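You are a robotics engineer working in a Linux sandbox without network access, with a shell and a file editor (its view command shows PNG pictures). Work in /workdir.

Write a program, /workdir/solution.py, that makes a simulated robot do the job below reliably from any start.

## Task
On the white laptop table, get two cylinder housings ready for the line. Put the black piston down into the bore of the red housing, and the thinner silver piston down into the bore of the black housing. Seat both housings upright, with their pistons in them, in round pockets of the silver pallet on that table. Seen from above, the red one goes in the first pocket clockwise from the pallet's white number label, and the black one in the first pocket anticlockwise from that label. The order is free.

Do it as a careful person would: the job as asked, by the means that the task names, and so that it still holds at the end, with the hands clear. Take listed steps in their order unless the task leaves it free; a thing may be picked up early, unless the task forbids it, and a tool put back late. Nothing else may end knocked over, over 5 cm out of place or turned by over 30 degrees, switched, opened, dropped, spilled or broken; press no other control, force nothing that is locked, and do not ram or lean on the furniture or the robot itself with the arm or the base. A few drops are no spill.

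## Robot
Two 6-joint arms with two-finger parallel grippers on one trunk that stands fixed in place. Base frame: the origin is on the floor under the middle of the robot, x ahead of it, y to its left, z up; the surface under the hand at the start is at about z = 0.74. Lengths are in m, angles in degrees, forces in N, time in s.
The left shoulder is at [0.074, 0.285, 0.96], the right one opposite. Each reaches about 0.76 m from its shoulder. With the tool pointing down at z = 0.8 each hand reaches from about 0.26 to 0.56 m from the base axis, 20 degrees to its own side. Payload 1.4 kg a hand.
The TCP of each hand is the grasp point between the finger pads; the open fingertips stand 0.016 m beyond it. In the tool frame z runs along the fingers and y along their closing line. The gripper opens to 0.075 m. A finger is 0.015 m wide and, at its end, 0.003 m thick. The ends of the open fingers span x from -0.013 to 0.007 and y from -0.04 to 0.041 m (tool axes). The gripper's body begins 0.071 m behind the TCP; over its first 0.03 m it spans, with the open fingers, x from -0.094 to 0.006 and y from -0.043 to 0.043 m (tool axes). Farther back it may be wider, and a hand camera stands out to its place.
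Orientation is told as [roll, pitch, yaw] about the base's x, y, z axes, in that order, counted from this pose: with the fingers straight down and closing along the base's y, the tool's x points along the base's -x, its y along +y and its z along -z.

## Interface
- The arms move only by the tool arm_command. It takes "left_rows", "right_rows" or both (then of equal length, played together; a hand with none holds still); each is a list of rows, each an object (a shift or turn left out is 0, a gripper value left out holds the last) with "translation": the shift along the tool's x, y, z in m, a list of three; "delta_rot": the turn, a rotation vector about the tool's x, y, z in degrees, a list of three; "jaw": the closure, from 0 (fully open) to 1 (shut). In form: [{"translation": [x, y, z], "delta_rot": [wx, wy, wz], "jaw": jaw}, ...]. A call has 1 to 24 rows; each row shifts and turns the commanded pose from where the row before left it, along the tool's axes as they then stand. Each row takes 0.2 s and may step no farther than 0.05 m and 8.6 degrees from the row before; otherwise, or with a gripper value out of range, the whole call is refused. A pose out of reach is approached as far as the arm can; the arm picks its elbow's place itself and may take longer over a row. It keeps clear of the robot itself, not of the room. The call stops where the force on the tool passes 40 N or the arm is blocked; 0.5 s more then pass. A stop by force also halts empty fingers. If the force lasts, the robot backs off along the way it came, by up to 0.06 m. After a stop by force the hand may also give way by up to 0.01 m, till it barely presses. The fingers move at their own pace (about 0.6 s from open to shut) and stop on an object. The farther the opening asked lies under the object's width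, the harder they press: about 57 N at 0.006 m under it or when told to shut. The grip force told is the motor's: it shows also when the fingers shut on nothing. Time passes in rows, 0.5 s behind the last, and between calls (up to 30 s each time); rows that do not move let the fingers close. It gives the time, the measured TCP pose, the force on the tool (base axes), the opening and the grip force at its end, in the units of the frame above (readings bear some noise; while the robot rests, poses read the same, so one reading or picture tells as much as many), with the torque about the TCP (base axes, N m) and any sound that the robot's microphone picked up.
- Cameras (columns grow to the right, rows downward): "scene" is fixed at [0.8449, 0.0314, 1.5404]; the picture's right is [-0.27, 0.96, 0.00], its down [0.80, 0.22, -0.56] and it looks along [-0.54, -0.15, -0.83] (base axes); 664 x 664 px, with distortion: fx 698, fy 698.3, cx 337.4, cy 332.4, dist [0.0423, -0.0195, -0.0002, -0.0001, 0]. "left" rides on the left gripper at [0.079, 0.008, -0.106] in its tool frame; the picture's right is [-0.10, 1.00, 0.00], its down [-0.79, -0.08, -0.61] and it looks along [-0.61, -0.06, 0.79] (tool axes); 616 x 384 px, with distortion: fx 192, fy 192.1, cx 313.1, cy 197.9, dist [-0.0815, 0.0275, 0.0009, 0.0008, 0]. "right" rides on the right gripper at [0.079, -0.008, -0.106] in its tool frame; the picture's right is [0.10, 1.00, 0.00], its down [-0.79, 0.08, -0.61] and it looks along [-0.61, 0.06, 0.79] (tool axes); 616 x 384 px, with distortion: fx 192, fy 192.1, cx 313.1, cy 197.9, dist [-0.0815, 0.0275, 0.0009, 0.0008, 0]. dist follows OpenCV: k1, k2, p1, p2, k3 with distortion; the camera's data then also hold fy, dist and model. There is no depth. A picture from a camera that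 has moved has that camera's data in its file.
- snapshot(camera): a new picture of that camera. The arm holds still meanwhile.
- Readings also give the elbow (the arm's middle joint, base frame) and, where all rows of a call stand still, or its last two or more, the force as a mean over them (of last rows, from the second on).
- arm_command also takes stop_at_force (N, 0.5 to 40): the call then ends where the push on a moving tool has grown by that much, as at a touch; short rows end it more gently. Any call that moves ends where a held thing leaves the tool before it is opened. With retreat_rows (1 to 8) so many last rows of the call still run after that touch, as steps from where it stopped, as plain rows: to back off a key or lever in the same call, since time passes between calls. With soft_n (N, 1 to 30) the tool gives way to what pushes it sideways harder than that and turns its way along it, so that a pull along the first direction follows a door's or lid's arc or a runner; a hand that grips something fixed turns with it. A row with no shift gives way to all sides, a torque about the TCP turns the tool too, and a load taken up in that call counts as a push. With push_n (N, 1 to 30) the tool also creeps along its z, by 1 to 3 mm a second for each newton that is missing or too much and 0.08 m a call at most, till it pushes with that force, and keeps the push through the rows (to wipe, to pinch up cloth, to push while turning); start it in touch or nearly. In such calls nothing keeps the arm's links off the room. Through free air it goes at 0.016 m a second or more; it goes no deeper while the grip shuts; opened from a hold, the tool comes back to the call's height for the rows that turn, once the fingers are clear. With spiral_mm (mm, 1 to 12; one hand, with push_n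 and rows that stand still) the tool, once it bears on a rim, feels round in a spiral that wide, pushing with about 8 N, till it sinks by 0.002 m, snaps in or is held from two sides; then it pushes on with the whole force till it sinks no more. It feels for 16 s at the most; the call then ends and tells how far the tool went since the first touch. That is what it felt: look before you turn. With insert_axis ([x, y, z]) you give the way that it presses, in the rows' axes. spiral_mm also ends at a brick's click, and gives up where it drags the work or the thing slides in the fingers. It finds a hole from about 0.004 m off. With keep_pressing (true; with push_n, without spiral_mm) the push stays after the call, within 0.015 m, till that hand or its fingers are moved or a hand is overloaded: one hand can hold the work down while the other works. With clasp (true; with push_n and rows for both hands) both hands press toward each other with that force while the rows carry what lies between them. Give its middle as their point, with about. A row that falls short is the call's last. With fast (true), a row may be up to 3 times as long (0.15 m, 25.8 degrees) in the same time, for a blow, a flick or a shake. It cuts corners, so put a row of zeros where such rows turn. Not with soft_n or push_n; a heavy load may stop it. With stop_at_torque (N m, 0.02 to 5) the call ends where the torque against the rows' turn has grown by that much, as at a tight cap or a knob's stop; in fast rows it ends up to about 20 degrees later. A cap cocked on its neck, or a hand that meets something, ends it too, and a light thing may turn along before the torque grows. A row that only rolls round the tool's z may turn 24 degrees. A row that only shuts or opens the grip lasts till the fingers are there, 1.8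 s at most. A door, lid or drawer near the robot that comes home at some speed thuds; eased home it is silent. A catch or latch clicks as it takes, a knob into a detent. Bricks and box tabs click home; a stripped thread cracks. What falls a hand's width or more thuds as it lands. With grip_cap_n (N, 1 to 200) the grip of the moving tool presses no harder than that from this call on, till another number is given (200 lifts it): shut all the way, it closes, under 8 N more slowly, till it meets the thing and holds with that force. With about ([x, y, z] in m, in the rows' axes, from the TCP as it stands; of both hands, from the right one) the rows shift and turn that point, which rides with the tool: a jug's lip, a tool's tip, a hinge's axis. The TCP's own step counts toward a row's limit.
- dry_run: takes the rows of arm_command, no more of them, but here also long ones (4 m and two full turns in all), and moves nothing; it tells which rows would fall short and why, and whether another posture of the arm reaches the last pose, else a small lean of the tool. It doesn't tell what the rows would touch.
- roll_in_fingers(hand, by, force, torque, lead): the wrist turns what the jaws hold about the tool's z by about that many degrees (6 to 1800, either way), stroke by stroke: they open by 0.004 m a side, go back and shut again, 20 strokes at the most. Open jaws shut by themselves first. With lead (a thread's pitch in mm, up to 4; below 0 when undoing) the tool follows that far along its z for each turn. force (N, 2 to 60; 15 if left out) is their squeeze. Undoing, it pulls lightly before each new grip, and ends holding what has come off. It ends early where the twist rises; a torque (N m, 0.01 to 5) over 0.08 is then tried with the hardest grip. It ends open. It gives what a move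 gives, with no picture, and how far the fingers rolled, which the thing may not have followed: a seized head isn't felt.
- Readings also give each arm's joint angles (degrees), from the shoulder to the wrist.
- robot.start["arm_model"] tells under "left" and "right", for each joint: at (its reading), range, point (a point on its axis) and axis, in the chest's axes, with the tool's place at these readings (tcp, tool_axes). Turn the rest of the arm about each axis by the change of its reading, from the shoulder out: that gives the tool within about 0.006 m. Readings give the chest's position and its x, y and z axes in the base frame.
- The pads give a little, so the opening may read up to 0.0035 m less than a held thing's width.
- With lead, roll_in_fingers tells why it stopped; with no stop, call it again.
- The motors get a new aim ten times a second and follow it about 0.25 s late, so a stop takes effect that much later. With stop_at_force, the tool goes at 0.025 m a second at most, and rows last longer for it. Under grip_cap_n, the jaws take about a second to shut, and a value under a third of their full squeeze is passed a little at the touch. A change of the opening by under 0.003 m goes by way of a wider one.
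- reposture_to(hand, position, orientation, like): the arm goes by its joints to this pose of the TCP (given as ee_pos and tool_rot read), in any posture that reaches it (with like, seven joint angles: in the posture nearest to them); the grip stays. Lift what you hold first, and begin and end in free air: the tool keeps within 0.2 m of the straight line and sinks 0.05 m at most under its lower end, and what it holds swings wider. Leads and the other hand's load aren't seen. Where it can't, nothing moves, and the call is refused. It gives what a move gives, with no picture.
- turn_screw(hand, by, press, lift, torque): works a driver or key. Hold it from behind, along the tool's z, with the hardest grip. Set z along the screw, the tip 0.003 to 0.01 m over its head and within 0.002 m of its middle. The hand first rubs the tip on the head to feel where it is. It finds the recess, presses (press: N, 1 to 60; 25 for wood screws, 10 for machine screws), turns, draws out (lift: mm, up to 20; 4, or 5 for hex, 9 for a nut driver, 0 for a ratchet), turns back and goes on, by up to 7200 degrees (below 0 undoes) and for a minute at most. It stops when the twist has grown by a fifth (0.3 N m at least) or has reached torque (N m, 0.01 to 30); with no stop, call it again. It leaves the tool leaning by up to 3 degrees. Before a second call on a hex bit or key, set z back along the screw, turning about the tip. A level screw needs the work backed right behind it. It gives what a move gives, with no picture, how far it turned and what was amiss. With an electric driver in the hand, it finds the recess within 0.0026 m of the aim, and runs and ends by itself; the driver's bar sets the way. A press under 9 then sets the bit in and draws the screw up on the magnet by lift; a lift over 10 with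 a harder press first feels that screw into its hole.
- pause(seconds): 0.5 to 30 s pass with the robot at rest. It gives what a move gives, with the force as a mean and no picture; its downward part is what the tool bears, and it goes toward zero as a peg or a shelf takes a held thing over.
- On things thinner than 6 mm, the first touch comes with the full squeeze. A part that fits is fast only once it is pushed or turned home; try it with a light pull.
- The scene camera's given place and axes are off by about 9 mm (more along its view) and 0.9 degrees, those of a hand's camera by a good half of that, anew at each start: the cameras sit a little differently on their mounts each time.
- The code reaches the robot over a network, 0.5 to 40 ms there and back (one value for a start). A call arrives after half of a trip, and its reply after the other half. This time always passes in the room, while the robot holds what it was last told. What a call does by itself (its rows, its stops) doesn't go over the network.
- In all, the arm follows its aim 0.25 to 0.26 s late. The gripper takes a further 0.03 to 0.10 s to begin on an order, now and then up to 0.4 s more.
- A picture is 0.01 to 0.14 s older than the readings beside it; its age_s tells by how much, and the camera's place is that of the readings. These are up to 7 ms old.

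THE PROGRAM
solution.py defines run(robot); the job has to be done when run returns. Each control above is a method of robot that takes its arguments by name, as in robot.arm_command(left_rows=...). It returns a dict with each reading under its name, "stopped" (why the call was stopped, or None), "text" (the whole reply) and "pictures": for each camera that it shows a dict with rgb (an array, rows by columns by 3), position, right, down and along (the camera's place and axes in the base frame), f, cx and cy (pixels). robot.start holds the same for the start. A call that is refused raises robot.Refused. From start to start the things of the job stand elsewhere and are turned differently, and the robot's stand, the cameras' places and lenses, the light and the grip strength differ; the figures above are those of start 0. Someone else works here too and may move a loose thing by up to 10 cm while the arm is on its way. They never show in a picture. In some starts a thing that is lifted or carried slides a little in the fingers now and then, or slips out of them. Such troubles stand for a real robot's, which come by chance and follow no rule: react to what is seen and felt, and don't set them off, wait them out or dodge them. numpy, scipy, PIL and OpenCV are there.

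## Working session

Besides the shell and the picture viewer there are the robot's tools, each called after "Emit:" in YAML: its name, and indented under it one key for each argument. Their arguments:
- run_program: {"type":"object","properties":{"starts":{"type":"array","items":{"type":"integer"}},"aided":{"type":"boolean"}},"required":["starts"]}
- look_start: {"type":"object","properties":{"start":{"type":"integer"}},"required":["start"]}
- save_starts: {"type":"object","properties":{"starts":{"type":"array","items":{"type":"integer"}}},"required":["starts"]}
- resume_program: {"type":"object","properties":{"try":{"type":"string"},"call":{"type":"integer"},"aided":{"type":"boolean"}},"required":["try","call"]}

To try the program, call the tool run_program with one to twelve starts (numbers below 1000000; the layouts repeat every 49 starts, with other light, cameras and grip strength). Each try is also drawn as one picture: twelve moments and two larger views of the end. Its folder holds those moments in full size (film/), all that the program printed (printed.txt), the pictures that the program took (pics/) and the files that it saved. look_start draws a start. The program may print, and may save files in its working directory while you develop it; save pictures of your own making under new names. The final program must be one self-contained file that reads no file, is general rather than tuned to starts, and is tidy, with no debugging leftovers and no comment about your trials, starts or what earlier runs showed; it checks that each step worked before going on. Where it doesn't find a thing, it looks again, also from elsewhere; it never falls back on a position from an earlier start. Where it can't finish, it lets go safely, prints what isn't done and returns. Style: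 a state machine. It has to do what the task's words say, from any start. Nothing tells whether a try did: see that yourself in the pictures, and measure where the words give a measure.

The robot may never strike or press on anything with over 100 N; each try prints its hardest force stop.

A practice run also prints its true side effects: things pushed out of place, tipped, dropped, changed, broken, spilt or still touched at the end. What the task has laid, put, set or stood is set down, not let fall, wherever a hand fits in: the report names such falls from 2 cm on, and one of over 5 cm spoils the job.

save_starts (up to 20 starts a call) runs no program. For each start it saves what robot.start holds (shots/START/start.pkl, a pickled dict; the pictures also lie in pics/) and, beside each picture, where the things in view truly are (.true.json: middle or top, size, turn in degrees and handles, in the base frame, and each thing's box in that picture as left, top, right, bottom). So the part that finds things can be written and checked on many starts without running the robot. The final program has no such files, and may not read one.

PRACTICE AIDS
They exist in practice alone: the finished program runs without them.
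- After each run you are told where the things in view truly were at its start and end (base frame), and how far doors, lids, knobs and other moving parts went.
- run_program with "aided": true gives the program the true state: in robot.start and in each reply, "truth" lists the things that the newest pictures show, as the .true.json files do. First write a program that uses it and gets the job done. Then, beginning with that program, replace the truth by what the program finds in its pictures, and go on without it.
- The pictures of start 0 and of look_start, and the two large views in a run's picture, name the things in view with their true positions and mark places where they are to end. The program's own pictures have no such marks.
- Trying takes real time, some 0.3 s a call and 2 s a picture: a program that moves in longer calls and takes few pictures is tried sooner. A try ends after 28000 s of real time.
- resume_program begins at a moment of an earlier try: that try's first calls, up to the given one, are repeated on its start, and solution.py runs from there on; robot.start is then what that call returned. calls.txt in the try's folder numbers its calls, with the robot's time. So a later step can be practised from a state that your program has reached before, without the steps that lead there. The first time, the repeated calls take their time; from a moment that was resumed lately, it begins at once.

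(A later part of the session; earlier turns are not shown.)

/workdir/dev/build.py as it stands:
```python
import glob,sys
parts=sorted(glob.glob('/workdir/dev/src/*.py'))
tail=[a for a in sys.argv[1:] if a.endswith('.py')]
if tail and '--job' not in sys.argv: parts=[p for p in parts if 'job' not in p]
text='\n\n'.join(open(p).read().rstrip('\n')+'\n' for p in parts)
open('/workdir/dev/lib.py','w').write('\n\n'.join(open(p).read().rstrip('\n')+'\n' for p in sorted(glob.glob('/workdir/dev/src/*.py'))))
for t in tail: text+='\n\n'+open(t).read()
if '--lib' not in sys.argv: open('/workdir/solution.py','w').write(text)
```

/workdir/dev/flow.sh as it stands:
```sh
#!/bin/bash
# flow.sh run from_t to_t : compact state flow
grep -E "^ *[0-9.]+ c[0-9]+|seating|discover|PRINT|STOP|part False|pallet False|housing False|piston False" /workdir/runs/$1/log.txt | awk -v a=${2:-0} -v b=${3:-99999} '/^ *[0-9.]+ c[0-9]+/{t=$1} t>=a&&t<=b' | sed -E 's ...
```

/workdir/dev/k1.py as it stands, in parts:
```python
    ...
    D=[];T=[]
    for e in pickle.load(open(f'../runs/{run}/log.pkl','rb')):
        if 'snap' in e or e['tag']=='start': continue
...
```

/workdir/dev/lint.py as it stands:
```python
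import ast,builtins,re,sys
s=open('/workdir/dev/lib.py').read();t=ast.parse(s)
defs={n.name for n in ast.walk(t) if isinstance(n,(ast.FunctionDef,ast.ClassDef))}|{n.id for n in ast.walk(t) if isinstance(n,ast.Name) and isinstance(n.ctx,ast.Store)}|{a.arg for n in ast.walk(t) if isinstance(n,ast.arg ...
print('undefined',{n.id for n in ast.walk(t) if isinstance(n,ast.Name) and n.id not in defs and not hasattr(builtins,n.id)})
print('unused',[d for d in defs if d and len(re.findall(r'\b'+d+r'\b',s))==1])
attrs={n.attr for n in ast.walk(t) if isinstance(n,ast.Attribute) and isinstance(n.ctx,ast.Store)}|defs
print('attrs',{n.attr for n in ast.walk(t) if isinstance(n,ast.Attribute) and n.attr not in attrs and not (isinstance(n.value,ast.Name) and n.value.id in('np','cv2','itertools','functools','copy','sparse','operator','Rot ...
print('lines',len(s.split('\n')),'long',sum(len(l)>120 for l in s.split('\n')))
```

```bash
cd /workdir/dev; python build.py; cat src/70_job.py
```

```text
# ---------------------------------------------------------------- the job

JOB = (RED_HOUSING, BLACK_HOUSING, BLACK_PISTON, SILVER_PISTON)
PARKED = np.array([30, -25, 95, 70, 0, 0]) * DEG
CALIBRATION_LOOKS = ((0.27, 0, 0), (0.21, 25, 30), (0.17, 5, -20), (0.24, 35, -30), (0.2, -10, 40), (0.3, 15, 0))   # distance, lean, roll
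LOOKOUTS = np.array([[110, 80], [-20, -70], [300, 40], [120, 300], [310, 260], [260, -200], [-120, 330]]) * MM      # in the cell's frame
SEEK = {FAR: 25 * MM, NEAR: 8 * MM, AT_PART: 4 * MM}                 # how far around a part is sought from each stop
HOVER = np.array([0, 20 * MM, 0])
# Where a part's foot is when it has landed well: least and most ahead, most above.
LANDED = {"housing": (-16 * MM, 0, 6.5 * MM), "piston": (-11 * MM, -1 * MM, 2.5 * MM)}
IN_BORE = -4 * MM                                                    # how far a piston's foot must sink from there
AT_FAR_WALL = {1: 2 * MM, -1: -1.5 * MM}                             # how far ahead it then reads, going out or in
INSPECTIONS = ((20, 0), (40, 0), (20, 45), (20, -45))                # lean, and bearing aside
IN_PLANE = (SWING, WRIST_YAW, ROLL)                                  # the joints that rest during a slide
VISITS_A_PART = {"search": 24, "examine": 6, "grip": 8, "recover": 8, None: 16}
MOST_STATES = 600


class Job:
    """The state machine: each state is a method that returns the next state, or None at the end."""

    def __init__(self, robot):
        self.robot, self.world = robot, World()
        self.arms = [Arm(robot, side) for side in ("right", "left")]
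        self.scene_pose = None
        self.part = self.grasp = self.hold = self.step = None
        self.visits, self.outlooks = Counter(), Counter()
        self.examined, self.confirmed, self.given_up = {}, set(), set()
        self.way_out = []
        self.margin = 20 * MM

    def run(self):
        state = self.survey
        for _ in range(MOST_STATES):
            name = state.__name__
            self.visits[name, self.part] += 1
            if self.visits[name, self.part] > VISITS_A_PART.get(name, VISITS_A_PART[None]) and self.part not in self.given_up:
                state = self.give_up
            try:
                state = state()
            except (Interrupted, np.linalg.LinAlgError) as reason:
                print(f"{name}: {reason}")
                state = self.recover
            if state is None:
                break
        self.finish()

    # ------------------------------------------------------------ means that the states share

    @property
    def planner(self):
        return Planner(self.arm, self.world)

    @property
    def observer(self):
        return Observer(self.arm, self.world)

    @property
    def load(self):
        return np.zeros((0, 4)) if self.hold is None else load_spheres(self.part, self.hold)

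    @property
    def held(self):
        return [] if self.hold is None else [(self.part, self.arm.tool @ self.hold)]

    @property
    def detour(self):
        """What it costs to set the part down for a new grip; more with each time."""
        return DETOUR_COST * (1 + self.visits["put_aside", self.part])

    @property
    def progress(self):
        """How far ahead of and above its hole the held part's foot is."""
        return self.step.progress((self.arm.tool @ self.hold)[:3, 3], self.planner.entry(self.part))

    def has_part(self):
        return -4.5 * MM < self.arm.width - self.part.grip_width < 3 * MM

    @property
    def well_known(self):
        """Whether this arm has examined the part where it now stands."""
        return self.examined.get(self.part) is self.arm

    def go(self, goal):
        """Travel to a posture round all that is in the way; if the arm is stopped, the way out leads a little back."""
        arm = self.arm
        postures = self.planner.way(goal, self.margin if arm.calibrated else 45 * MM, self.load)
        if postures is None:
            raise Interrupted("no clear way")
        try:
            arm.travel(postures, 0.6)
        except Interrupted:
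            reached = length(postures - arm.joints).argmin()
            self.way_out = [tool_pose(arm.base, posture) for posture in postures[:reached][::-1][:2]]
            raise

    def go_to_see(self, place, distance, lean, roll=0.0, side=0.0):
        """Take the hand's camera to where it sees a place; whether there is such a posture."""
        margin = self.margin if self.arm.calibrated else 45 * MM
        posture = self.planner.viewpoint(place, distance, lean, roll, side, margin, self.load)
        if posture is not None:
            self.go(posture)
        return posture is not None

    def withdraw(self):
        """Take the hand back out the way it came in."""
        while self.way_out:
            self.arm.move(self.way_out.pop(0), 0.4)

    def back_off(self):
        """Withdraw the hand, and move it a little up, or up and in toward the shoulder, if it is more at ease there."""
        arm = self.arm
        self.withdraw()
        inward, up = np.array([(0, 0), (0, 20), (12, 20), (25, 20), (25, 0)]).T * MM
        tools = shifted(arm.tool, np.outer(up, Z) - np.outer(inward, heading(arm.joints[SWING])))
        costs = self.planner.strain(solve_joints(arm.base, tools), arm.width, (self.margin,) * 2, load=self.load)
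        arm.move(tools[np.argmin(costs + 40 * inward)], in_air=False)
        arm.anchor()

    def park(self):
        self.go(parked(self.arm) + self.arm.offsets[:6])

    def scene_view(self):
        picture = self.robot.snapshot(camera="scene")["pictures"]["scene"]
        return View(picture, camera_pose(picture) if self.scene_pose is None else self.scene_pose)

    def next_outlook(self, thing, place):
        """One more view in which to seek a thing, each time from somewhere else.

        With it come the middle and half the size of the square to search, and the least merit of a find.
        """
        rounds, number = divmod(self.outlooks[thing], 3 + len(LOOKOUTS))
        self.outlooks[thing] += 1
        if number == 2 or (number < 2 and place is None):
            self.park()
            return self.scene_view(), carry(self.world.cell, Cell.work_middle), 0.45, POSSIBLE
        if number > 2:
            place = carry(self.world.cell, [*LOOKOUTS[number - 3], 0.01])
        if number > 0:
            self.go_to_see(place, 0.22, (10 + 15 * rounds) * DEG)
        return self.arm.look().without(self.held), place, 0.14, LIKELY if rounds else SURE

    def slide_tool(self, step):
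        """The tool's pose for a step of the slide, but not so deep that the fingertips enter the hole."""
        ahead, up, share = step
        deepest = max(finger_height(self.hold) - 2 * MM, 7.5 * MM)
        return self.step.tool(self.hold, self.planner.entry(self.part), (ahead, max(up, -deepest), share))

    def press(self, steps, pace):
        """Play steps of the slide; the progress that it has then made."""
        self.arm.travel([self.arm.posture(self.slide_tool(step)) for step in steps], pace, IN_PLANE, in_air=False)
        return self.progress

    def leave(self, state):
        """Lift the held part well clear of its hole before going on to a state."""
        self.arm.rise(max(30 * MM - self.progress[1], 5 * MM))
        return state

    def let_go(self, pose, opening):
        """Open the fingers, note where the part is left and lift the hand off it."""
        for _ in range(4):
            self.arm.set_opening(opening)
            if self.arm.width > opening - 0.8 * MM or opening != RELEASE["piston"]:
                break
            self.arm.set_opening(0)         # the fingertips are in the bore and would lift the housing
            self.arm.rise(4 * MM)
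        self.world.parts[self.part], self.hold = pose, None
        self.confirmed.clear()
        self.arm.rise(35 * MM)

    # ------------------------------------------------------------ the states

    def survey(self):
        """Draw both arms back, then find the furniture, the pallet and the parts in the scene camera's picture."""
        for arm in self.arms:
            arm.travel([parked(arm)], 0.8, in_air=False)
            arm.anchor()
        view = self.scene_view()
        fit = search_cell(view)
        if fit.support < 0.28:
            return self.survey
        middle = fit.pose @ frame(Cell.work_middle)
        self.world.cell = levelled(middle, TABLE_Z) @ frame(-Cell.work_middle)
        self.scene_pose = view.pose = levelled(middle, TABLE_Z) @ inverse(middle) @ view.pose
        centre = carry(self.world.cell, Cell.work_middle)
        fit = search_pallet(view, centre, 0.4)
        if fit.support > PALLET_SUPPORT:
            self.world.move_pallet(fit.pose)
        for part in PARTS:
            discover(view, self.world, part, centre, 0.4, POSSIBLE)
        return self.choose

    def choose(self):
        """Take up the next part that can be taken: the housings first, the farther pocket before the nearer."""
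        world = self.world
        if world.pallet is None:
            return self.find_pallet
        waiting = [part for part in JOB if part not in world.placed | self.given_up
                   and (part.kind == "housing" or world.housing_for[part] in world.placed)]
        waiting.sort(key=lambda part: (part.kind, -length(world.seat(part)[:2, 3] - self.arm.base[:2])))
        unchecked = [part for part in JOB[::-1] if part in world.placed - self.confirmed - self.given_up
                     and world.housing_for.get(part, part) in world.placed]
        if not waiting:
            self.part = unchecked[0] if unchecked else None
            return self.inspect if unchecked else None
        for part in waiting:
            self.part = part
            state = self.plan_grasp() if part in world.parts else self.search
            if state:
                break
        return (state or self.search) if self.arm.calibrated else self.calibrate

    def plan_grasp(self):
        """Plan the grasp, with the other arm if that does much better; the state that follows, if there is one."""
        other, = (arm for arm in self.arms if arm is not self.arm)
        self.grasp = self.planner.grasp(self.part, self.detour, bent_too=self.well_known)
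        if self.grasp.cost > 4:
            grasp = Planner(other, self.world).grasp(self.part, self.detour, bent_too=self.grasp.cost == np.inf and self.well_known)
            if grasp.cost + 2 < self.grasp.cost:
                self.park()
                self.arm, self.grasp = other, grasp
        lying = self.part.kind == "housing" and abs(self.world.parts[self.part][2, 2]) < 0.7
        end_in_doubt = lying and self.part not in self.world.ends_told and self.visits["examine", self.part] < 4
        if end_in_doubt or (self.grasp.cost > HARD_GRASP and not self.well_known):
            return self.examine
        return self.approach if np.isfinite(self.grasp.cost) else None

    def calibrate(self):
        """Learn how the camera sits on the hand from the fingers, and the joints' offsets from views of the pallet."""
        arm, pallet, mounted, looks = self.arm, self.world.pallet, False, 0
        arm.set_opening(FULL_OPEN)
        for distance, lean, roll in CALIBRATION_LOOKS:
            if not self.go_to_see(pallet[:3, 3], distance, lean * DEG, roll * DEG):
                continue
            view = arm.look()
            mounted = mounted or arm.find_mount(view)
            fit = search_pallet(view.without(self.world.on_pallet().items()), pallet[:3, 3], 0.06)
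            if mounted and fit.support > PALLET_SUPPORT:
                arm.correct(view, fit, pallet, WHOLE_POSE, PALLET_NOISE)
                looks += 1
            if looks == 3:
                arm.keep_calibration()
                return self.choose
        self.outlooks[Pallet] = 2
        return self.find_pallet

    def find_pallet(self):
        """Look once more for the pallet, which is not where it was thought to be."""
        pallet = self.world.pallet
        self.outlooks[Pallet] = max(self.outlooks[Pallet], 1)
        view, centre, half, _ = self.next_outlook(Pallet, None if pallet is None else pallet[:3, 3])
        fit = search_pallet(view, centre, half)
        if fit.support < PALLET_SUPPORT:
            return self.find_pallet
        self.world.move_pallet(fit.pose)
        return self.choose if self.hold is None else self.carry

    def search(self):
        """Look once more for a part that is not where it was thought to be."""
        self.examined.pop(self.part, None)
        pose = self.world.parts.get(self.part)
        view, centre, half, least = self.next_outlook(self.part, None if pose is None else self.part.middle(pose))
        return self.choose if discover(view, self.world, self.part, centre, half, least) else self.search

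    def missed(self):
        """Note that the part is not where it was thought to be, and draw back to search for it."""
        self.world.false_finds[self.part].append(self.part.middle(self.world.parts[self.part]))
        self.withdraw()
        return self.search

    def examine(self):
        """Look at a part that is hard to take, and at what stands round it; at a lying one, along its axis."""
        part, pose = self.part, self.world.parts[self.part]
        middle, lying = part.middle(pose), abs(pose[2, 2]) < 0.7
        along = (bearing(pose[:3, 2]) - bearing(middle - self.arm.base) + 90 * DEG) % np.pi - 90 * DEG
        lean = min(28 + 7 * self.visits["examine", part], 50) if lying else 10
        self.go_to_see(middle, 0.18, lean * DEG, side=lying * along)
        view = self.arm.look()
        if not self.observer.part(view, part, SEEK[FAR], anew=True):
            return self.missed()
        self.observer.neighbours(view, part)
        self.observer.laptop(view)
        self.examined[part] = self.arm
        return self.choose

    def approach(self):
        """Bring the open fingers round the part, looking at it again from each stop."""
        arm, part, parts = self.arm, self.part, self.world.parts
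        planned = parts[part]
        self.go(arm.posture(self.grasp.tool(part, planned, FAR)))
        arm.set_opening(OPENING[part.kind])
        for stop, half in SEEK.items():
            if stop != FAR:
                self.way_out = [self.grasp.tool(part, parts[part], earlier) for earlier in reversed(range(stop))]
                arm.move(self.grasp.tool(part, parts[part], stop))
            view = arm.look()
            seen = self.observer.part(view, part, half, stop == FAR, PLACE if self.well_known else HEIGHT)
            if seen is False:
                return self.missed()
            if stop == FAR:
                if seen is None and self.visits["examine", part] < 3:
                    self.world.failed_grips[part].append(self.grasp.axes)
                    return self.examine
                self.observer.neighbours(view, part)
                if not self.planner.still_suits(self.grasp, part, planned):
                    self.examined.pop(part, None)
                    return self.choose
                arm.home_in(self.grasp.tool(part, parts[part], FAR), (4 if self.well_known else 8) * MM)
        arm.home_in(self.grasp.tool(part, parts[part]), 2.5 * MM)
        return self.grip

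    def grip(self):
        """Close the fingers; their opening tells whether they have the part."""
        arm, part = self.arm, self.part
        self.examined.pop(part, None)
        arm.set_opening(0)
        if not self.has_part():
            self.world.failed_grips[part].append(self.grasp.axes)
            arm.set_opening(OPENING[part.kind])
            self.withdraw()
            return self.examine
        self.hold = squared_up(part, inverse(arm.tool) @ self.world.parts.pop(part))
        self.outlooks[part] = 0
        return self.lift

    def lift(self):
        self.withdraw()
        self.hold = self.observer.hold(self.arm.look(), self.part, self.hold)
        return self.carry

    def carry(self):
        """Take the part to just over its place, if it can be slid in as it is held."""
        if not self.has_part():
            return self.recover
        self.step = self.planner.onward(self.part, self.hold, self.detour)
        if not isinstance(self.step, Slide):
            return self.put_aside
        self.go(self.arm.posture(self.slide_tool(SLIDES[self.part.kind][0] + HOVER)))
        return self.align

    def align(self):
        """Come down to the start of the slide, looking at the held part and at its hole in the same pictures."""
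        arm, part, first = self.arm, self.part, SLIDES[self.part.kind][0]
        for step in (first + HOVER, first):
            before = self.slide_tool(step)
            arm.home_in(before, 4 * MM)
            if not self.has_part():
                return self.recover
            view = arm.look()
            self.hold = self.observer.hold(view, part, self.hold)
            if not self.observer.pallet(view, self.held):
                return self.leave(self.find_pallet)
            if part.kind == "piston" and not self.observer.housing(view, self.world.housing_for[part], self.held):
                self.world.placed.discard(self.world.housing_for[part])
                return self.leave(self.put_aside)
            change = twist_between(before, self.slide_tool(step))
            if length(change[:3]) > 10 * MM or length(change[3:]) > 7 * DEG:
                return self.leave(self.carry)
        arm.home_in(self.slide_tool(first), 3 * MM)
        arm.nudge(self.hold[:3, 3], self.planner.entry(part), heading(self.step.plane + 90 * DEG))
        return self.land

    def land(self):
        """Lower the tilted part till it bears on the near rim of its hole."""
        least, most, highest = LANDED[self.part.kind]
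        for deeper in (0, 3 * MM, 6 * MM):
            ahead, above = self.press([SLIDES[self.part.kind][1] - [0, deeper, 0]], 0.1)
            if above < highest:
                return self.slide if least < ahead < most or above < highest - 3.5 * MM else self.leave(self.align)
        return self.leave(self.align)

    def slide(self):
        """Slide the part into its hole, set it straight and let go; of a piston, only if it has sunk into the bore."""
        part = self.part
        *_, middle, far_wall, home = SLIDES[part.kind]
        inside = IN_BORE + np.clip(self.progress[1], -3 * MM, 0)
        for farther in np.outer([0, 4 * MM, 8 * MM], X):
            ahead, above = self.press([far_wall + farther] if farther.any() else [middle, far_wall], 0.06)
            if above < inside or ahead > AT_FAR_WALL[np.sign(self.step.tilt)]:
                break
        lowest = min(above, self.press([home + farther], 0.2)[1])
        if not self.has_part():
            return self.recover
        if part.kind == "piston" and lowest > inside:
            return self.leave(self.align if self.visits["slide", part] % 3 else self.put_aside)
        self.let_go(self.world.seat(part), RELEASE[part.kind])
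        return self.inspect

    def inspect(self):
        """Look at the part's pocket: the housing must be down in it, and the piston down in the housing."""
        world, part = self.world, self.part
        housing = world.housing_for.get(part, part)
        world.placed.add(part)
        seating, piston_down = 0, part == housing
        for lean, side in INSPECTIONS:
            self.go_to_see(carry(world.seat(housing), 0.5 * housing.height * Z), 0.15, lean * DEG, side=side * DEG)
            view = self.arm.look()
            if not self.observer.pallet(view):
                return self.find_pallet
            score, elsewhere = self.observer.seating(view, housing)
            seating += score
            facing = right_way_up(view, housing, world.seat(housing))
            if part == housing and score > 0 and facing is not None and facing[2, 2] < 0:
                seating, elsewhere = -1, facing
            if seating > 0.25 and self.observer.housing(view, housing):
                piston_down = piston_down or self.observer.piston_seated(view, part)
                if piston_down:
                    self.confirmed |= {part, housing}
                    return self.choose
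            if seating < -0.7:
                break
        astray = part if seating > 0.25 else housing
        print(f"the {astray} is not seated")
        world.placed.discard(astray)
        if astray != part:
            world.parts.pop(part, None)
        if astray == housing and elsewhere is not None:
            world.parts[housing] = elsewhere
            return self.choose
        self.part = astray
        return self.search

    def put_aside(self):
        """Set the held part down on the table, where it can be gripped anew."""
        arm, part = self.arm, self.part
        down = self.planner.set_down(part, self.hold)
        if down is None:
            raise Interrupted("no room on the table")
        tool = down.pose @ inverse(self.hold)
        self.go(arm.posture(shifted(tool, 40 * MM * Z)))
        arm.move(shifted(tool, 20 * MM * Z))
        arm.move(shifted(tool, -5 * MM * Z), 0.12, in_air=False)
        axis = Z if tilt_of(down.pose) < 45 * DEG else down.pose[:3, 2]
        self.let_go(part.resting(part.middle(down.pose), axis, TABLE_Z), OPENING[part.kind])
        return self.choose

    def recover(self):
        """After a move that ended early: see whether the part is still held, draw back and keep farther off things."""
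        arm, part = self.arm, self.part
        if self.world.cell is None:
            return self.survey
        with contextlib.suppress(Interrupted):
            arm.anchor()
        if self.hold is not None and not self.has_part():
            print(f"the {part} has slipped out")
            place = part.middle(arm.tool @ self.hold)
            self.world.parts[part], self.hold = part.resting(place, Z, self.world.floor_at(place) or TABLE_Z), None
            self.confirmed.clear()
            self.back_off()
            return self.search
        if self.hold is None and self.way_out and part in JOB:
            arm.set_opening(OPENING[part.kind])
        self.margin = min(self.margin + 5 * MM, 35 * MM)
        self.back_off()
        return self.choose if self.hold is None else self.carry

    def give_up(self):
        """Leave the part, on the table if it is in the hand, and go on with the others."""
        self.given_up.add(self.part)
        if self.world.pallet is None or self.part is None:
            return None
        return self.choose if self.hold is None else self.put_aside

    def finish(self):
        """Let go of what is still held, draw the arm back and say what is not done."""
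        for action in [self.put_aside] * (self.hold is not None) + [self.park] * (self.world.cell is not None):
            try:
                action()
            except Interrupted as reason:
                print(f"{action.__name__}: {reason}")
        for part in JOB:
            if part not in self.world.placed:
                print(f"Not done: the {part} is not in its place.")
        if self.world.placed.issuperset(JOB):
            print("Done: both housings are in their pockets, each with its piston.")


def parked(arm):
    return PARKED * [np.sign(arm.shoulder[1]), 1, 1, 1, 1, 1]


def run(robot):
    Job(robot).run()
```

```bash
cd /workdir/dev; cat src/65_watch.py src/50_find.py
```

```text
# ---------------------------------------------------------------- keeping track

PALLET_SUPPORT = 0.45
PALLET_NOISE = [0.5 * MM] * 3 + [0.15 * DEG] * 3
PART_NOISE = [1 * MM] * 6
ARM_ERROR = 12 * MM                             # the most by which a thing seems to move from one posture to another
HEIGHT, PLACE, HEIGHT_AND_TILT, WHOLE_POSE = [2], [0, 1, 2], [2, 3, 4], [0, 1, 2, 3, 4, 5]
SURE, LIKELY, POSSIBLE = 0.82, 0.68, 0.55       # merits of a part's fit


def discover(view, world, part, centre, half, least):
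    """Look for a part within `half` of a place, on anything that it might rest on; whether it fits with the least merit."""
    solids = world.obstacles([part])
    taken = [(other.middle(pose), other.radius + 4 * MM) for other, pose in world.parts.items()
             if other not in world.placed | {part}]
    taken += [(place, 15 * MM) for place in world.false_finds[part] if least < SURE]

    def possible(place, floor):
        return (world.floor_at(place) == floor and all(length((place - middle)[:2]) > size for middle, size in taken)
                and screened(solids, view.eye, np.r_[place[:2], floor + part.height], 0) == 0)

    found, housing = None, world.housing_for.get(part)
    for floor in FLOORS:
        if floor != HOUSING_TOP_Z:
            fit = search_part(view, part, centre, half, floor, functools.partial(possible, floor=floor))
        elif housing in world.placed:
            fit = fit_resting(view, part.perched, [world.seat(housing)[:3, 3]], 16 * MM, floor - 2 * MM)
        else:
            continue
        if fit and fit.merit > least and possible(part.middle(fit.pose), floor):
            found, least = come_to_rest(part, fit.pose, fit.covariance, floor), fit.merit + 0.05
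        if found is not None and least > 0.95:
            break
    if found is not None:
        world.parts[part] = found
        world.ends_told.discard(part)
    return found is not None


def come_to_rest(part, pose, covariance, floor):
    """A fitted pose brought onto its floor, mostly along the line of sight, where the fit is least sure."""
    pose = shifted(pose, covariance[:3, 2] / (covariance[2, 2] + PART_NOISE[2] ** 2) * (floor - part.lowest(pose)))
    upright = abs(pose[2, 2]) > np.cos(8 * DEG)
    return part.resting(part.middle(pose), np.sign(pose[2, 2]) * Z if upright else pose[:3, 2], floor)


class Observer:
    """Brings the world and an arm's offsets up to date from that arm's pictures."""

    def __init__(self, arm, world):
        self.arm, self.world = arm, world

    def pallet(self, view, held=()):
        """Whether the pallet shows within a finger's width of where it was."""
        clear = view.without([*self.world.on_pallet().items(), *held])
        guess, _ = best_shift(clear, Pallet, self.world.pallet, grid(span(15 * MM, MM), span(15 * MM, MM), span(5 * MM, 5 * MM)))
        fit = fit_outline(clear, Pallet, guess, [5 * MM] * 3 + [1.5 * DEG] * 3, reach=3)
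        if fit.support < PALLET_SUPPORT or fit.evidence < 20:
            return False
        self.world.move_pallet(self.arm.correct(view, fit, levelled(fit.pose, Pallet.top_z), HEIGHT_AND_TILT, PALLET_NOISE))
        return True

    def laptop(self, view):
        """Place the laptop anew, if enough of its corner shows."""
        clear = view.without(self.world.parts.items())
        guess, _ = best_shift(clear, Laptop, self.world.cell, grid(span(18 * MM, 1.5 * MM), span(18 * MM, 1.5 * MM), [0]))
        fit = fit_outline(clear, Laptop, guess, [5 * MM, 5 * MM, 1.5 * MM, 0.5 * DEG, 0.5 * DEG, DEG])
        if fit.support > 0.55 and fit.evidence > 40:
            self.world.cell = levelled(fit.pose, TABLE_Z)

    def in_front_hidden(self, view, place):
        """A copy of the view without the parts that are nearer than a place."""
        distance = length(place - view.eye) - 3 * MM
        return view.without((part, pose) for part, pose in self.world.parts.items() if length(part.middle(pose) - view.eye) < distance)

    def part(self, view, part, half, anew=False, known=HEIGHT):
        """Whether a loose part shows within `half` of where it was, or None if that place is out of sight.

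        `anew` also asks how it lies. In the `known` directions, a small difference is put down to the arm.
        """
        world = self.world
        on_pallet = part in world.on_pallet()
        if on_pallet:
            self.pallet(view)
        before = world.parts[part]
        middle = part.middle(before)
        floor, clear = world.floor_at(middle) or TABLE_Z, self.in_front_hidden(view, middle)
        may_be_sunk = on_pallet and part.kind == "housing" and before[2, 2] > 0.7
        shape = part.sunk if may_be_sunk else part.perched if floor == HOUSING_TOP_Z else part
        fit = fit_part(clear, shape, [before], half, 2 * DEG if tilt_of(before) < DEG else 6 * DEG)
        if anew and not may_be_sunk:
            fit = max(fit, fit_resting(clear, shape, [middle], half, floor), key=lambda fit: fit.merit)
        _, pixels, _ = in_picture(clear, shape.outline(carry(inverse(before), view.eye)), before)
        in_sight = clear.shows(pixels).mean() - screened(world.obstacles(), view.eye, middle, 8 * MM) > 0.6
        if fit.merit < (POSSIBLE if in_sight else SURE):
            return False if in_sight else None
        pose = fit.pose
        if fit.merit > LIKELY and not on_pallet:
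            known = known if length(part.middle(pose) - middle) < ARM_ERROR else HEIGHT
            pose = self.arm.correct(view, fit, part.resting(middle, pose[:3, 2], floor), known, PART_NOISE)
        if not may_be_sunk:
            pose = come_to_rest(part, pose, fit.covariance, floor)
        world.parts[part] = self.ends(view, part, pose) if anew and part.kind == "housing" else pose
        return True

    def ends(self, view, part, pose):
        """A housing's new pose with the open end where the picture shows it, or else where it was."""
        told, kept = right_way_up(view, part, pose), pose[:3, 2] @ self.world.parts[part][:3, 2]
        if told is not None:
            self.world.ends_told.add(part)
            return told
        if abs(kept) < 0.8:
            self.world.ends_told.discard(part)
        return pose if kept > -0.2 else end_for_end(part, pose)

    def neighbours(self, view, part):
        """Place anew the loose parts near a part, which the fingers must miss."""
        world = self.world
        for other, pose in list(world.parts.items()):
            if other != part and other not in world.on_pallet() and length(pose[:3, 3] - world.parts[part][:3, 3]) < 0.12:
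                fit = fit_part(view, other, [pose], 16 * MM, 2 * DEG if tilt_of(pose) < DEG else 6 * DEG)
                if fit.merit > LIKELY:
                    world.parts[other] = come_to_rest(other, fit.pose, fit.covariance, other.lowest(pose))

    def hold(self, view, part, hold):
        """The hold as the picture shows it; the part may have sunk or turned between the pads."""
        tool, shape = self.arm.tool, part.aloft
        gripped = frame(carry(hold, part.grip_point))
        closing = tool[:3, 1]
        across = unit(np.cross(closing, part.middle(tool @ hold) - view.eye))
        shifts = grid(np.arange(-4, 21) * MM, span(2 * MM, MM)) @ [closing * closing[2] - Z, across]
        turned = [gripped @ frame(rotation=turn(angle * Y)) @ inverse(gripped) @ hold for angle in span(35 * DEG, 7 * DEG)]
        starts = sorted((best_shift(view, shape, tool @ guess, shifts) for guess in turned), key=lambda start: -start[1])
        axes, spread = np.c_[across, closing, np.cross(across, closing)], np.array([1.5 * MM, 0.5 * MM, 0.6 * MM, 0.5 * DEG, 2 * DEG, 0.5 * DEG])
        kept, *slid = (fit_outline(view, shape, pose, spread, axes, 3) for pose in [tool @ hold] + [pose for pose, _ in starts[:3]])
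        best = max(kept, *slid, key=lambda fit: 1.2 * fit.evidence + 3 if fit is kept else fit.evidence)
        if best.support < 0.3:
            return hold
        seen = inverse(tool) @ best.pose
        return hold_with(seen[:3, 3], lean_of(seen[:3, 2]))

    def housing(self, view, part, held=()):
        """Whether a housing may be in its pocket; where it shows well, it is placed anew."""
        clear, seat = view.without(held), self.world.seat(part)
        fit = fit_outline(clear, part.sunk, seat, [0.8 * MM] * 2 + [0.2 * MM] + [0.3 * DEG] * 3, reach=2.5)
        if fit.support > 0.3:
            self.world.parts[part] = fit.pose
        return fit.support > 0.3 or fit.seen < 0.3 or likeness(clear, part.sunk, seat) > 0.5

    def seating(self, view, part):
        """How much better a housing fits down in its pocket than any other way, from -1 to 1, and the best other pose."""
        seat, shape = self.world.seat(part), part.sunk
        on_rim = [part.resting(seat[:3, 3] - MM * way, unit(Z + 0.115 * way), seat[2, 3]) for way in heading(np.arange(6) * 60 * DEG)]
        spread = [0.4 * MM] * 2 + [0.2 * MM] + [0.3 * DEG] * 3
        down, *rivals = (fit_outline(view, shape, pose, spread, reach=2) for pose in [seat, *on_rim])
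        loose = fit_part(view, shape, [shifted(seat, Pallet.pocket_depth * Z), *on_rim], 12 * MM, 4 * DEG)
        if loose.merit > POSSIBLE and (length(loose.pose[:3, 3] - seat[:3, 3]) > 3.5 * MM or tilt_of(loose.pose) > 4 * DEG):
            rivals.append(loose)
        rival = max(rivals, key=lambda fit: fit.evidence)
        if max(down.support, rival.support) < 0.35:
            return (0.0 if likeness(view, shape, seat) > 0.65 else -0.5), None
        return (down.evidence - rival.evidence) / max(down.evidence, rival.evidence), rival.pose

    def piston_seated(self, view, part):
        """Whether a piston's rod stands in the bore as low as it can, with nothing of its colour on the housing's top."""
        seat, housing = self.world.seat(part), self.world.housing_for[part]
        shifts = grid(span(MM, 0.5 * MM), span(MM, 0.5 * MM), np.arange(-3, 26) * MM)
        pose, score = best_shift(view, RodEnd(part), seat, shifts)
        radii = np.mean([radius for radius, _ in housing.rings]), housing.radius - 3.5 * MM
        face = np.vstack([ring(radius, housing.height - BORE_FLOOR, 36, 0)[:, :3] for radius in radii])
        face = face[~part.covers(face, carry(inverse(seat), view.eye))]
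        pixels = view.project(np.vstack([carry(seat, face), carry(pose, ring(3 * MM, part.height, 12, 0)[:, :3])]))
        face, end = np.split(np.log(sample(view.rgb @ RodEnd.channel, pixels) + 10) * (1 if part.shiny else -1), [-12])
        contrast = end.mean() - np.median(face)
        strays = np.mean(face - np.median(face) > 0.6 * contrast)
        return score > 8.5 and pose[2, 3] - seat[2, 3] < 5 * MM and contrast > 0.55 and strays < 0.13
# ---------------------------------------------------------------- finding things

def level_picture(view, image, centre, half, step, z):
    """The picture as it would look from straight above for things at height z, and what of it shows."""
    offsets = span(half, step)
    places = np.stack(np.broadcast_arrays(centre[0] + offsets, centre[1] + offsets[:, None], z), -1)
    pixels = view.project(places)
    return sample(image, pixels), view.shows(pixels, 1), places


def match_pattern(level, places, pattern, yaw_step):
    """The level pose at which a square pattern, turned about its middle, best matches a level picture."""
    middle, matches = len(pattern) // 2, []
    for yaw in np.arange(0, 360, yaw_step):
        turning = cv2.getRotationMatrix2D((middle, middle), -float(yaw), 1)
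        scores = cv2.matchTemplate(level, cv2.warpAffine(pattern, turning, pattern.shape[:2]), cv2.TM_CCORR)
        _, score, _, (column, row) = cv2.minMaxLoc(scores)
        matches.append((score, yaw, row + middle, column + middle))
    _, yaw, row, column = max(matches)
    return frame(places[row, column], turn(yaw * DEG * Z))


def fine_detail(image):
    return np.clip(image - cv2.medianBlur(cv2.medianBlur(image, 5), 5), -0.12, 0.12)


def pallet_pattern(step):
    x, y = np.meshgrid(*[span(0.09, step / 3)] * 2)
    pocket = np.hypot(np.abs(x) - Pallet.pocket[0], np.abs(y) - Pallet.pocket[1]) - 21 * MM
    shade = -0.35 * np.exp(np.minimum(pocket, 0) / (3 * MM)) * (pocket < 0)
    shade -= 0.4 * (np.hypot(np.abs(x) - 11 * MM, np.abs(y) - 72.5 * MM) < 4 * MM) + 0.8 * (np.hypot(x, y) < 3 * MM)
    across, along = np.abs(x - 48.7 * MM), np.abs(y - 2 * MM)
    shade += 0.35 * ((across < 7.7 * MM) & (along < 25 * MM)) - 0.8 * ((across < 3 * MM) & (along < 21 * MM))
    shade = cv2.blur(shade.astype(np.float32), (3, 3))[::3, ::3]
    return cv2.GaussianBlur(fine_detail(np.ascontiguousarray(shade)), (0, 0), 0.7)


def search_pallet(view, centre, half, z=Pallet.top_z):
    """Fit of the pallet's pockets, screws and label where they match best within `half` of a place."""
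    step = 2 * MM
    grey = cv2.GaussianBlur(view.rgb @ GREY, (0, 0), 0.6)
    level, shown, places = level_picture(view, grey, centre, half + 0.09, step, z)
    guess = match_pattern(fine_detail(np.log(level + 15)) * shown, places, pallet_pattern(step), 4)
    pose = fit_outline(view, Pallet, guess, [0.02] * 3 + [0.1] * 3, reach=6).pose
    pose = max((pose, pose @ frame(rotation=turn(np.pi * Z))), key=lambda pose: lettering(view, pose))
    return fit_outline(view, Pallet, pose, [0.01] * 3 + [0.05] * 3, reach=2.5)


def lettering(view, pose):
    """How much the brightness changes along the line on which this pose of the pallet has its label."""
    pixels = view.project(carry(pose, grid(48.7 * MM + span(2 * MM, MM), 2 * MM + span(20 * MM, MM), [0])))
    grey = sample(view.rgb @ GREY, pixels)[view.shows(pixels)]
    return np.std(np.log(grey + 15)) if len(grey) > 20 else 0.1


def search_cell(view):
    """Fit of the laptop, the paper and the table's edges, starting from the green lead and the dark laptop."""
    step, half = 5 * MM, 0.4
    level, shown, places = level_picture(view, np.log(view.rgb + 10), 0.35 * X, 0.45 + half, step, TABLE_Z + 8 * MM)
    green = cv2.GaussianBlur((level @ np.float32([-0.5, 1, -0.5]) - 0.15).clip(0, 0.3), (0, 0), 1)
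    detail = np.tanh(3 * (level @ GREY - cv2.GaussianBlur(level @ GREY, (0, 0), 4)))
    middle = int(round(half / step))
    lead, laptop = np.zeros((2, 2 * middle + 1, 2 * middle + 1), np.float32)
    drawn = [np.round((points - Cell.work_middle[:2]) / step + middle).astype(np.int32) for points in (Cell.lead, Cell.laptop)]
    cv2.polylines(lead, drawn[:1], False, 30.0, 2)
    cv2.fillConvexPoly(laptop, drawn[1], -1.0)
    pattern = np.dstack([lead, laptop - cv2.GaussianBlur(laptop, (0, 0), 4)])
    guess = match_pattern(np.dstack([green, detail]) * shown[..., None], places, pattern, 2)
    guesses = [levelled(guess @ frame(-Cell.work_middle @ turn(-yaw * Z), turn(yaw * Z)), TABLE_Z) for yaw in span(3 * DEG, DEG)]
    shifts = grid(span(0.024, 2 * MM), span(0.024, 2 * MM), span(0.012, 0.012))
    starts = [best_shift(view, Cell, guess, shifts)[0] for guess in guesses]
    fits = [fit_outline(view, Cell, start, [0.008] * 3 + [0.7 * DEG] * 3, reach=reach) for start in starts for reach in (3, 7)]
    return max(fits, key=lambda fit: fit.support)


def striking_places(view, part, centre, half, floor):
    """Places where something of the part's colour and size stands out from its surroundings, best first."""
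    step, around = 2 * MM, part.radius + 16 * MM
    image = cv2.GaussianBlur(view.rgb, (0, 0), 0.6)
    level, shown, places = level_picture(view, image, centre, half + around, step, floor + 10 * MM)
    background = cv2.medianBlur(level.astype(np.uint8), 2 * int(around / step) + 5)
    change = np.log((level + 15) / (background + np.float32(15))) * shown[..., None]
    red, green, dark = change[..., 0] - change[..., 1], change[..., 1] - change[..., 2], -change.max(-1)
    if part.shiny:
        other = np.uint8((red > 0.2) | (green > 0.15) | (dark > 1.0) | ~shown)
        other = cv2.dilate(cv2.morphologyEx(other, cv2.MORPH_OPEN, np.ones((2, 2), np.uint8)), np.ones((5, 5), np.uint8))
        signal = 5 * np.abs(change @ GREY).clip(0, 0.2) * (1 - other)
    else:
        signal = (red if part.colour == "red" else dark).clip(0, 1)
    score = cv2.GaussianBlur(signal, (0, 0), 0.5 * part.radius / step)
    peaks = (score == cv2.dilate(score, np.ones((9, 9), np.uint8))) & (score > 0.1) & shown
    return places[peaks][np.argsort(-score[peaks])]


def painted(view, part, pose):
    """The pixels in and around a part's outline, and the shade that the part would give each."""
    faces = [(shade, view.project(carry(pose, corners)).clip(-20, view.size + 20))
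             for shade, corners in part.faces(carry(inverse(pose), view.eye))]
    corners, margin = np.vstack([corners for _, corners in faces]), np.clip(3 * MM * view.scale(pose[:3, 3]), 2.5, 12)
    low = np.floor(corners.min(0) - margin - 1)
    columns, rows = np.ceil(corners.max(0) + margin + 1 - low).astype(int).tolist()
    canvas = np.zeros((4 * rows, 4 * columns, 2), np.float32)
    for shade, corners in faces:
        cv2.fillConvexPoly(canvas, cv2.convexHull(np.int32(4 * (corners - low) + 2)), (shade, 1))
    shades, covered = cv2.split(cv2.GaussianBlur(cv2.resize(canvas, (columns, rows), interpolation=cv2.INTER_AREA), (0, 0), 0.7))
    pixels = low + np.dstack(np.meshgrid(np.arange(columns), np.arange(rows)))
    used = (cv2.distanceTransform(np.uint8(covered < 0.5), cv2.DIST_L2, 3) <= margin) & view.shows(pixels, 1)
    return pixels[used], shades[used]


def likeness(view, part, pose):
    """How well the picture's brightness and redness agree with those of the part at this pose, up to 1."""
    pixels, shades = painted(view, part, pose)
    if len(pixels) < 20:
        return 0.0
    seen = np.log(sample(view.rgb, pixels) + 10) @ np.c_[GREY, X - Y]
    expected = np.outer(shades, (1, -1.1) if part.colour == "red" else (1, 0))
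    trend = np.c_[np.ones(len(pixels)), (pixels - pixels.mean(0)) * part.shiny]
    seen, expected = (values - trend @ np.linalg.lstsq(trend, values, rcond=None)[0] for values in (seen, expected))
    return 2 * np.sum(seen * expected) / max(np.sum(seen ** 2 + expected ** 2), 1e-9)


def fit_part(view, part, guesses, half, tilt=2 * DEG, rise=4 * MM):
    """The best fit of a part within `half` of any of these poses."""
    starts = []
    for guess in guesses:
        steps = span(half, max(half / 16, 1 / view.scale(guess[:3, 3])))
        starts.append(best_shift(view, part, guess, grid(steps, steps, [0])))
    by_edges = [pose for pose, _ in sorted(starts, key=lambda start: -start[1])]
    by_shades = sorted(by_edges[6:], key=lambda pose: -likeness(view, part, pose))
    spread = [5 * MM, 5 * MM, rise, tilt, tilt, tilt]
    fits = [fit_outline(view, part, pose, spread, reach=2.5) for pose in by_edges[:6] + by_shades[:3]]
    for fit in fits:
        fit.merit = min(1, fit.seen / 0.6) * (likeness(view, part, fit.pose) + fit.support) / part.clarity
    return max(fits, key=lambda fit: fit.merit)


def fit_resting(view, part, places, half, floor):
    """The part near any of these places: upright, unless it fits clearly better lying or leaning."""
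    axes = part.resting_axes()
    upright = fit_part(view, part, [part.resting(place, axes[0], floor) for place in places], half)
    places = [part.middle(upright.pose), *places[:3]]
    poses = [part.resting(place, axis, floor) for place in places for axis in axes[1:]]
    other = fit_part(view, part, poses, min(half, 12 * MM), 8 * DEG)
    other.merit -= 0.06 if part.colour in ("red", "black") else 0.15
    return max(upright, other, key=lambda fit: fit.merit)


def end_for_end(part, pose):
    return pose @ frame(part.height * Z, turn(np.pi * X))


def right_way_up(view, part, pose):
    """A housing's pose or the same turned end for end, as the end that shows tells; None if neither end shows."""
    facing, averted = sorted((pose, end_for_end(part, pose)),
                             key=lambda end: angle_between(end[:3, 2], view.eye - part.middle(end)))
    face = np.vstack([ring(size * MM, part.height, 2 * size, 0)[:, :3] for size in range(2, 17, 2)])
    pixels = view.project(carry(facing, face))
    slant = angle_between(facing[:3, 2], view.eye - carry(facing, part.height * Z))
    if view.shows(pixels).mean() < 0.7 or slant > 68 * DEG:
        return None
    relief = np.std(np.log(sample(view.smoothed(tuple(part.channel)), pixels)[view.shows(pixels)] + 10))
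    return facing if relief > 0.13 else averted


def search_part(view, part, centre, half, floor, possible):
    """The best fit of a part on a floor within `half` of a place, among places that `possible` allows, or None."""
    places = list(itertools.islice(filter(possible, striking_places(view, part, centre, half, floor)), 40))
    return fit_resting(view, part, places, 16 * MM, floor) if places else None
```

```bash
cd /workdir/dev; for s in 28 34; do echo == $s; ./flow.sh 022_start$s | cut -c1-3500; done; grep -H -E "FORCED|opened to|deep" ../runs/022_start*/log.txt | sed 's/..\/runs\///; s/log.txt//'
```

```text
== 28
0 survey None r|disc True [551. -237.7 740. ] 0|disc True [520.6 -133.9 740. ] 0|disc True [510.7 -364.1 740. ] 0|disc True [631.2 -187.4 740. ] 0|disc True [520. -281.6 740. ] 0|8 choose None r|8 calibrate bh r|56 choose bh r|56 approach bh r|71 grip bh r|74 lift bh r|76 carry bh r|79 align bh r|84 land bh r|86 slide bh r|95 inspect bh r|seating 0.64 TRUE [1. 1. 12.] t0|97 choose bh r|97 approach rh r|111 grip rh r|114 lift rh r|116 carry rh r|122 align rh r|128 land rh r|130 slide rh r|140 inspect rh r|seating 0.62 TRUE [1. 1. 12.] t0|141 choose rh r|141 approach sp r|158 grip sp r|162 lift sp r|164 carry sp r|168 align sp r|173 land sp r|179 inspect sp r|seating 0.85 TRUE [-1. 1. 12.] t0|p False (array([0.5, 0. , 9. ]), 11.4) TRUE [2. 3. 34.] t52|seating -0.50 TRUE [-1. 1. 12.] t0|p False (array([-0.5, 1. , 11. ]), 4.8) TRUE [6. 5. 28.] t79|seating 0.45 TRUE [-1. 1. 12.] t0|p False (array([0.5, 1. , 1. ]), 8.5) TRUE [6. 5. 28.] t79|seating 0.74 TRUE [-1. 1. 12.] t0|p False (array([1., -1., 5.]), 9.4) TRUE [ 6. 5. 28.] t79|PRINT the sp is not seated|197 search sp r|disc True [438.1 -30.2 809.9] 81|197 choose sp r|237 calibrate sp l|253 choose sp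 l|253 examine sp l|287 choose sp l|287 approach sp l|325 choose sp l|325 approach sp l|349 choose sp l|349 examine sp l|382 choose sp l|382 approach sp l|part False |401 search sp l|disc True [440. -28.5 809.8] 76|408 choose sp l|408 approach sp l|436 choose sp l|436 approach sp l|470 grip sp l|476 examine sp l|part False |481 search sp l|disc no|493 search sp l|disc no|517 search sp l|disc no|526 search sp l|disc no|536 search sp l|disc no|545 search sp l|disc no|555 search sp l|disc no|555 search sp l|disc no|574 search sp l|disc no|574 search sp l|disc no|592 search sp l|disc no|608 search sp l|disc no|636 search sp l|disc no|647 search sp l|disc no|659 search sp l|disc no|669 search sp l|disc no|681 search sp l|disc True [679.3 -399.6 752.4] 111|681 choose sp l|681 examine sp l|681 choose sp l|729 examine sp r|part False |738 search sp r|disc no|738 search sp r|disc no|738 search sp r|disc no|750 search sp r|disc True [124.7 -101.2 749.1] 102|761 choose sp r|761 examine sp r|part False |786 search sp r|disc no|796 give_up sp r|796 choose sp r|796 approach bp r|814 grip bp r|817 lift bp r|819 carry bp r|824 align bp r|829 land bp r|837 inspect bp r|seating 0.75 TRUE [0. 0. 12.] t0|839 choose bp r|839 inspect bh r|seating 0.74 TRUE [-1. 1. 12.] t0|842 choose bh r|842 finish None r|PRINT Not done: the sp is not in its place.|
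== 34
0 survey None r|disc True [617.2 -315.2 740. ] 0|disc True [429.8 -238.5 740. ] 0|disc True [531.5 -440.7 740. ] 0|disc True [543.8 -351.7 740. ] 0|disc True [521. -291.1 740. ] 0|8 choose None r|8 calibrate rh r|56 choose rh r|56 approach rh r|part False |67 search rh r|disc True [578.2 -376.7 740. ] 0|67 choose rh r|67 approach rh r|79 grip rh r|82 lift rh r|85 carry rh r|91 align rh r|95 land rh r|97 slide rh r|104 inspect rh r|seating 0.59 TRUE [0. 1. 12.] t0|106 choose rh r|106 approach bh r|121 grip bh r|124 lift bh r|126 carry bh r|131 align bh r|135 land bh r|137 slide bh r|145 inspect bh r|seating 0.46 TRUE [1. 1. 12.] t0|148 choose bh r|148 approach bp r|166 grip bp r|169 lift bp r|171 carry bp r|178 align bp r|188 land bp r|198 inspect bp r|seating 0.31 TRUE [0. 1. 12.] t0|200 choose bp r|200 approach sp r|216 grip sp r|219 lift sp r|221 carry sp r|226 align sp r|230 land sp r|236 inspect sp r|seating 0.22 TRUE [0. 1. 12.] t0|seating 0.54 TRUE [0. 1. 12.] t0|p False (array([1. , -0.5, 11. ]), 8.3) TRUE [ 4. 7. 28.] t56|seating 0.50 TRUE [0. 1. 12.] t0|p False (array([1. , 0.5, 6. ]), 11.4) TRUE [4. 7. 28.] t56|seating 0.58 TRUE [0. 1. 12.] t0|p False (array([-1., -1., 0.]), 9.4) TRUE [4. 7. 28.] t56|PRINT the sp is not seated|255 search sp r|disc no|255 search sp r|disc True [341.5 31.6 813.1] 108|269 choose sp r|307 calibrate sp l|322 choose sp l|322 examine sp l|354 choose sp l|354 approach sp l|part False |371 search sp l|disc True [339.5 6.8 808.5] 54|379 choose sp l|379 approach sp l|396 choose sp l|396 examine sp l|436 choose sp l|436 approach sp l|part False |454 search sp l|disc no|461 search sp l|disc no|471 search sp l|disc no|482 search sp l|disc no|492 search sp l|disc no|507 search sp l|disc no|507 search sp l|disc no|528 search sp l|disc no|528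 search sp l|disc no|544 search sp l|disc True [287.7 -261.9 740. ] 0|557 choose sp l|557 approach sp l|part False |581 search sp l|disc True [565.2 -462.7 740. ] 0|586 choose sp l|606 approach sp r|part False |615 search sp r|disc True [650.1 -474.3 743.4] 25|620 choose sp r|620 approach sp r|631 choose sp r|631 approach sp r|637 choose sp r|637 approach sp r|642 choose sp r|642 approach sp r|648 choose sp r|648 approach sp r|part False |667 search sp r|disc no|671 search sp r|disc True [330.4 13.9 802. ] 0|679 choose sp r|679 approach sp r|692 choose sp r|692 approach sp r|701 choose sp r|701 approach sp r|710 give_up sp r|710 choose sp r|710 inspect bp r|seating 0.25 TRUE [0. 1. 12.] t0|716 choose bp r|716 inspect bh r|seating 0.10 TRUE [0. 1. 12.] t0|seating 0.36 TRUE [0. 1. 12.] t0|724 choose bh r|724 finish None r|PRINT Not done: the sp is not in its place.|
022_start25/:    FORCED rim 1
022_start25/:    opened to 12.2
022_start25/:    opened to 11.2
022_start25/:    opened to 12.2
022_start25/:    FORCED deep
022_start25/:    deep [  2.8   2.5 -15.1] 10.71021054920577
022_start25/:    opened to 12.4
022_start27/:    FORCED rim 2
022_start27/:    opened to 12.3
022_start27/:    opened to 12.2
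022_start27/:    FORCED deep
022_start27/:    deep [  1.1   1.4 -16.4] 11.575068701709046
022_start27/:    opened to 12.4
022_start28/:    FORCED rim 1
022_start28/:    opened to 12.2
022_start28/:    FORCED rim 2
022_start28/:    opened to 12.3
022_start32/:    FORCED rim 1
022_start32/:    opened to 12.4
022_start32/:    opened to 12.0
022_start32/:    FORCED deep
022_start32/:    deep [  0.9   1.7 -17.8] 13.522525731031257
022_start32/:    opened to 11.9
022_start33/:    FORCED rim 0
022_start33/:    opened to 12.3
022_start33/:    FORCED deep
022_start33/:    deep [  5.2   2.1 -13.2] 12.777401168052203
022_start33/:    opened to 12.2
022_start34/:    FORCED deep
022_start34/:    deep [  2.7   1.  -15. ] 9.741513008976298
022_start34/:    opened to 12.4
022_start34/:    FORCED rim 1
022_start34/:    opened to 12.3
```

```bash
cd /workdir/dev; python build.py dbg.py --job; python lint.py | tail -5
```

```text
undefined set()
unused ['__str__']
attrs {'argmin', 'flat', 'clip', 'append', 'normal', 'issuperset', 'argmax', 'pop', 'Refused', 'as_rotvec', 'T', 'svd', 'LinAlgError', 'norm', 'as_matrix', 'uniform', 'reposture_to', 'discard', 'snapshot', 'max', 'solve', 'suppress', 'inv', 'mean', 'as_euler', 'any', 'reduce', 'arm_command', 'add', 'choice', 'sum', 'sort', 'get', '__name__', 'default_rng', 'ravel', 'tolist', 'astype', 'swapaxes', 'lstsq', 'reshape', 'items', 'intersection', 'min'}
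lines 2149 long 34
```

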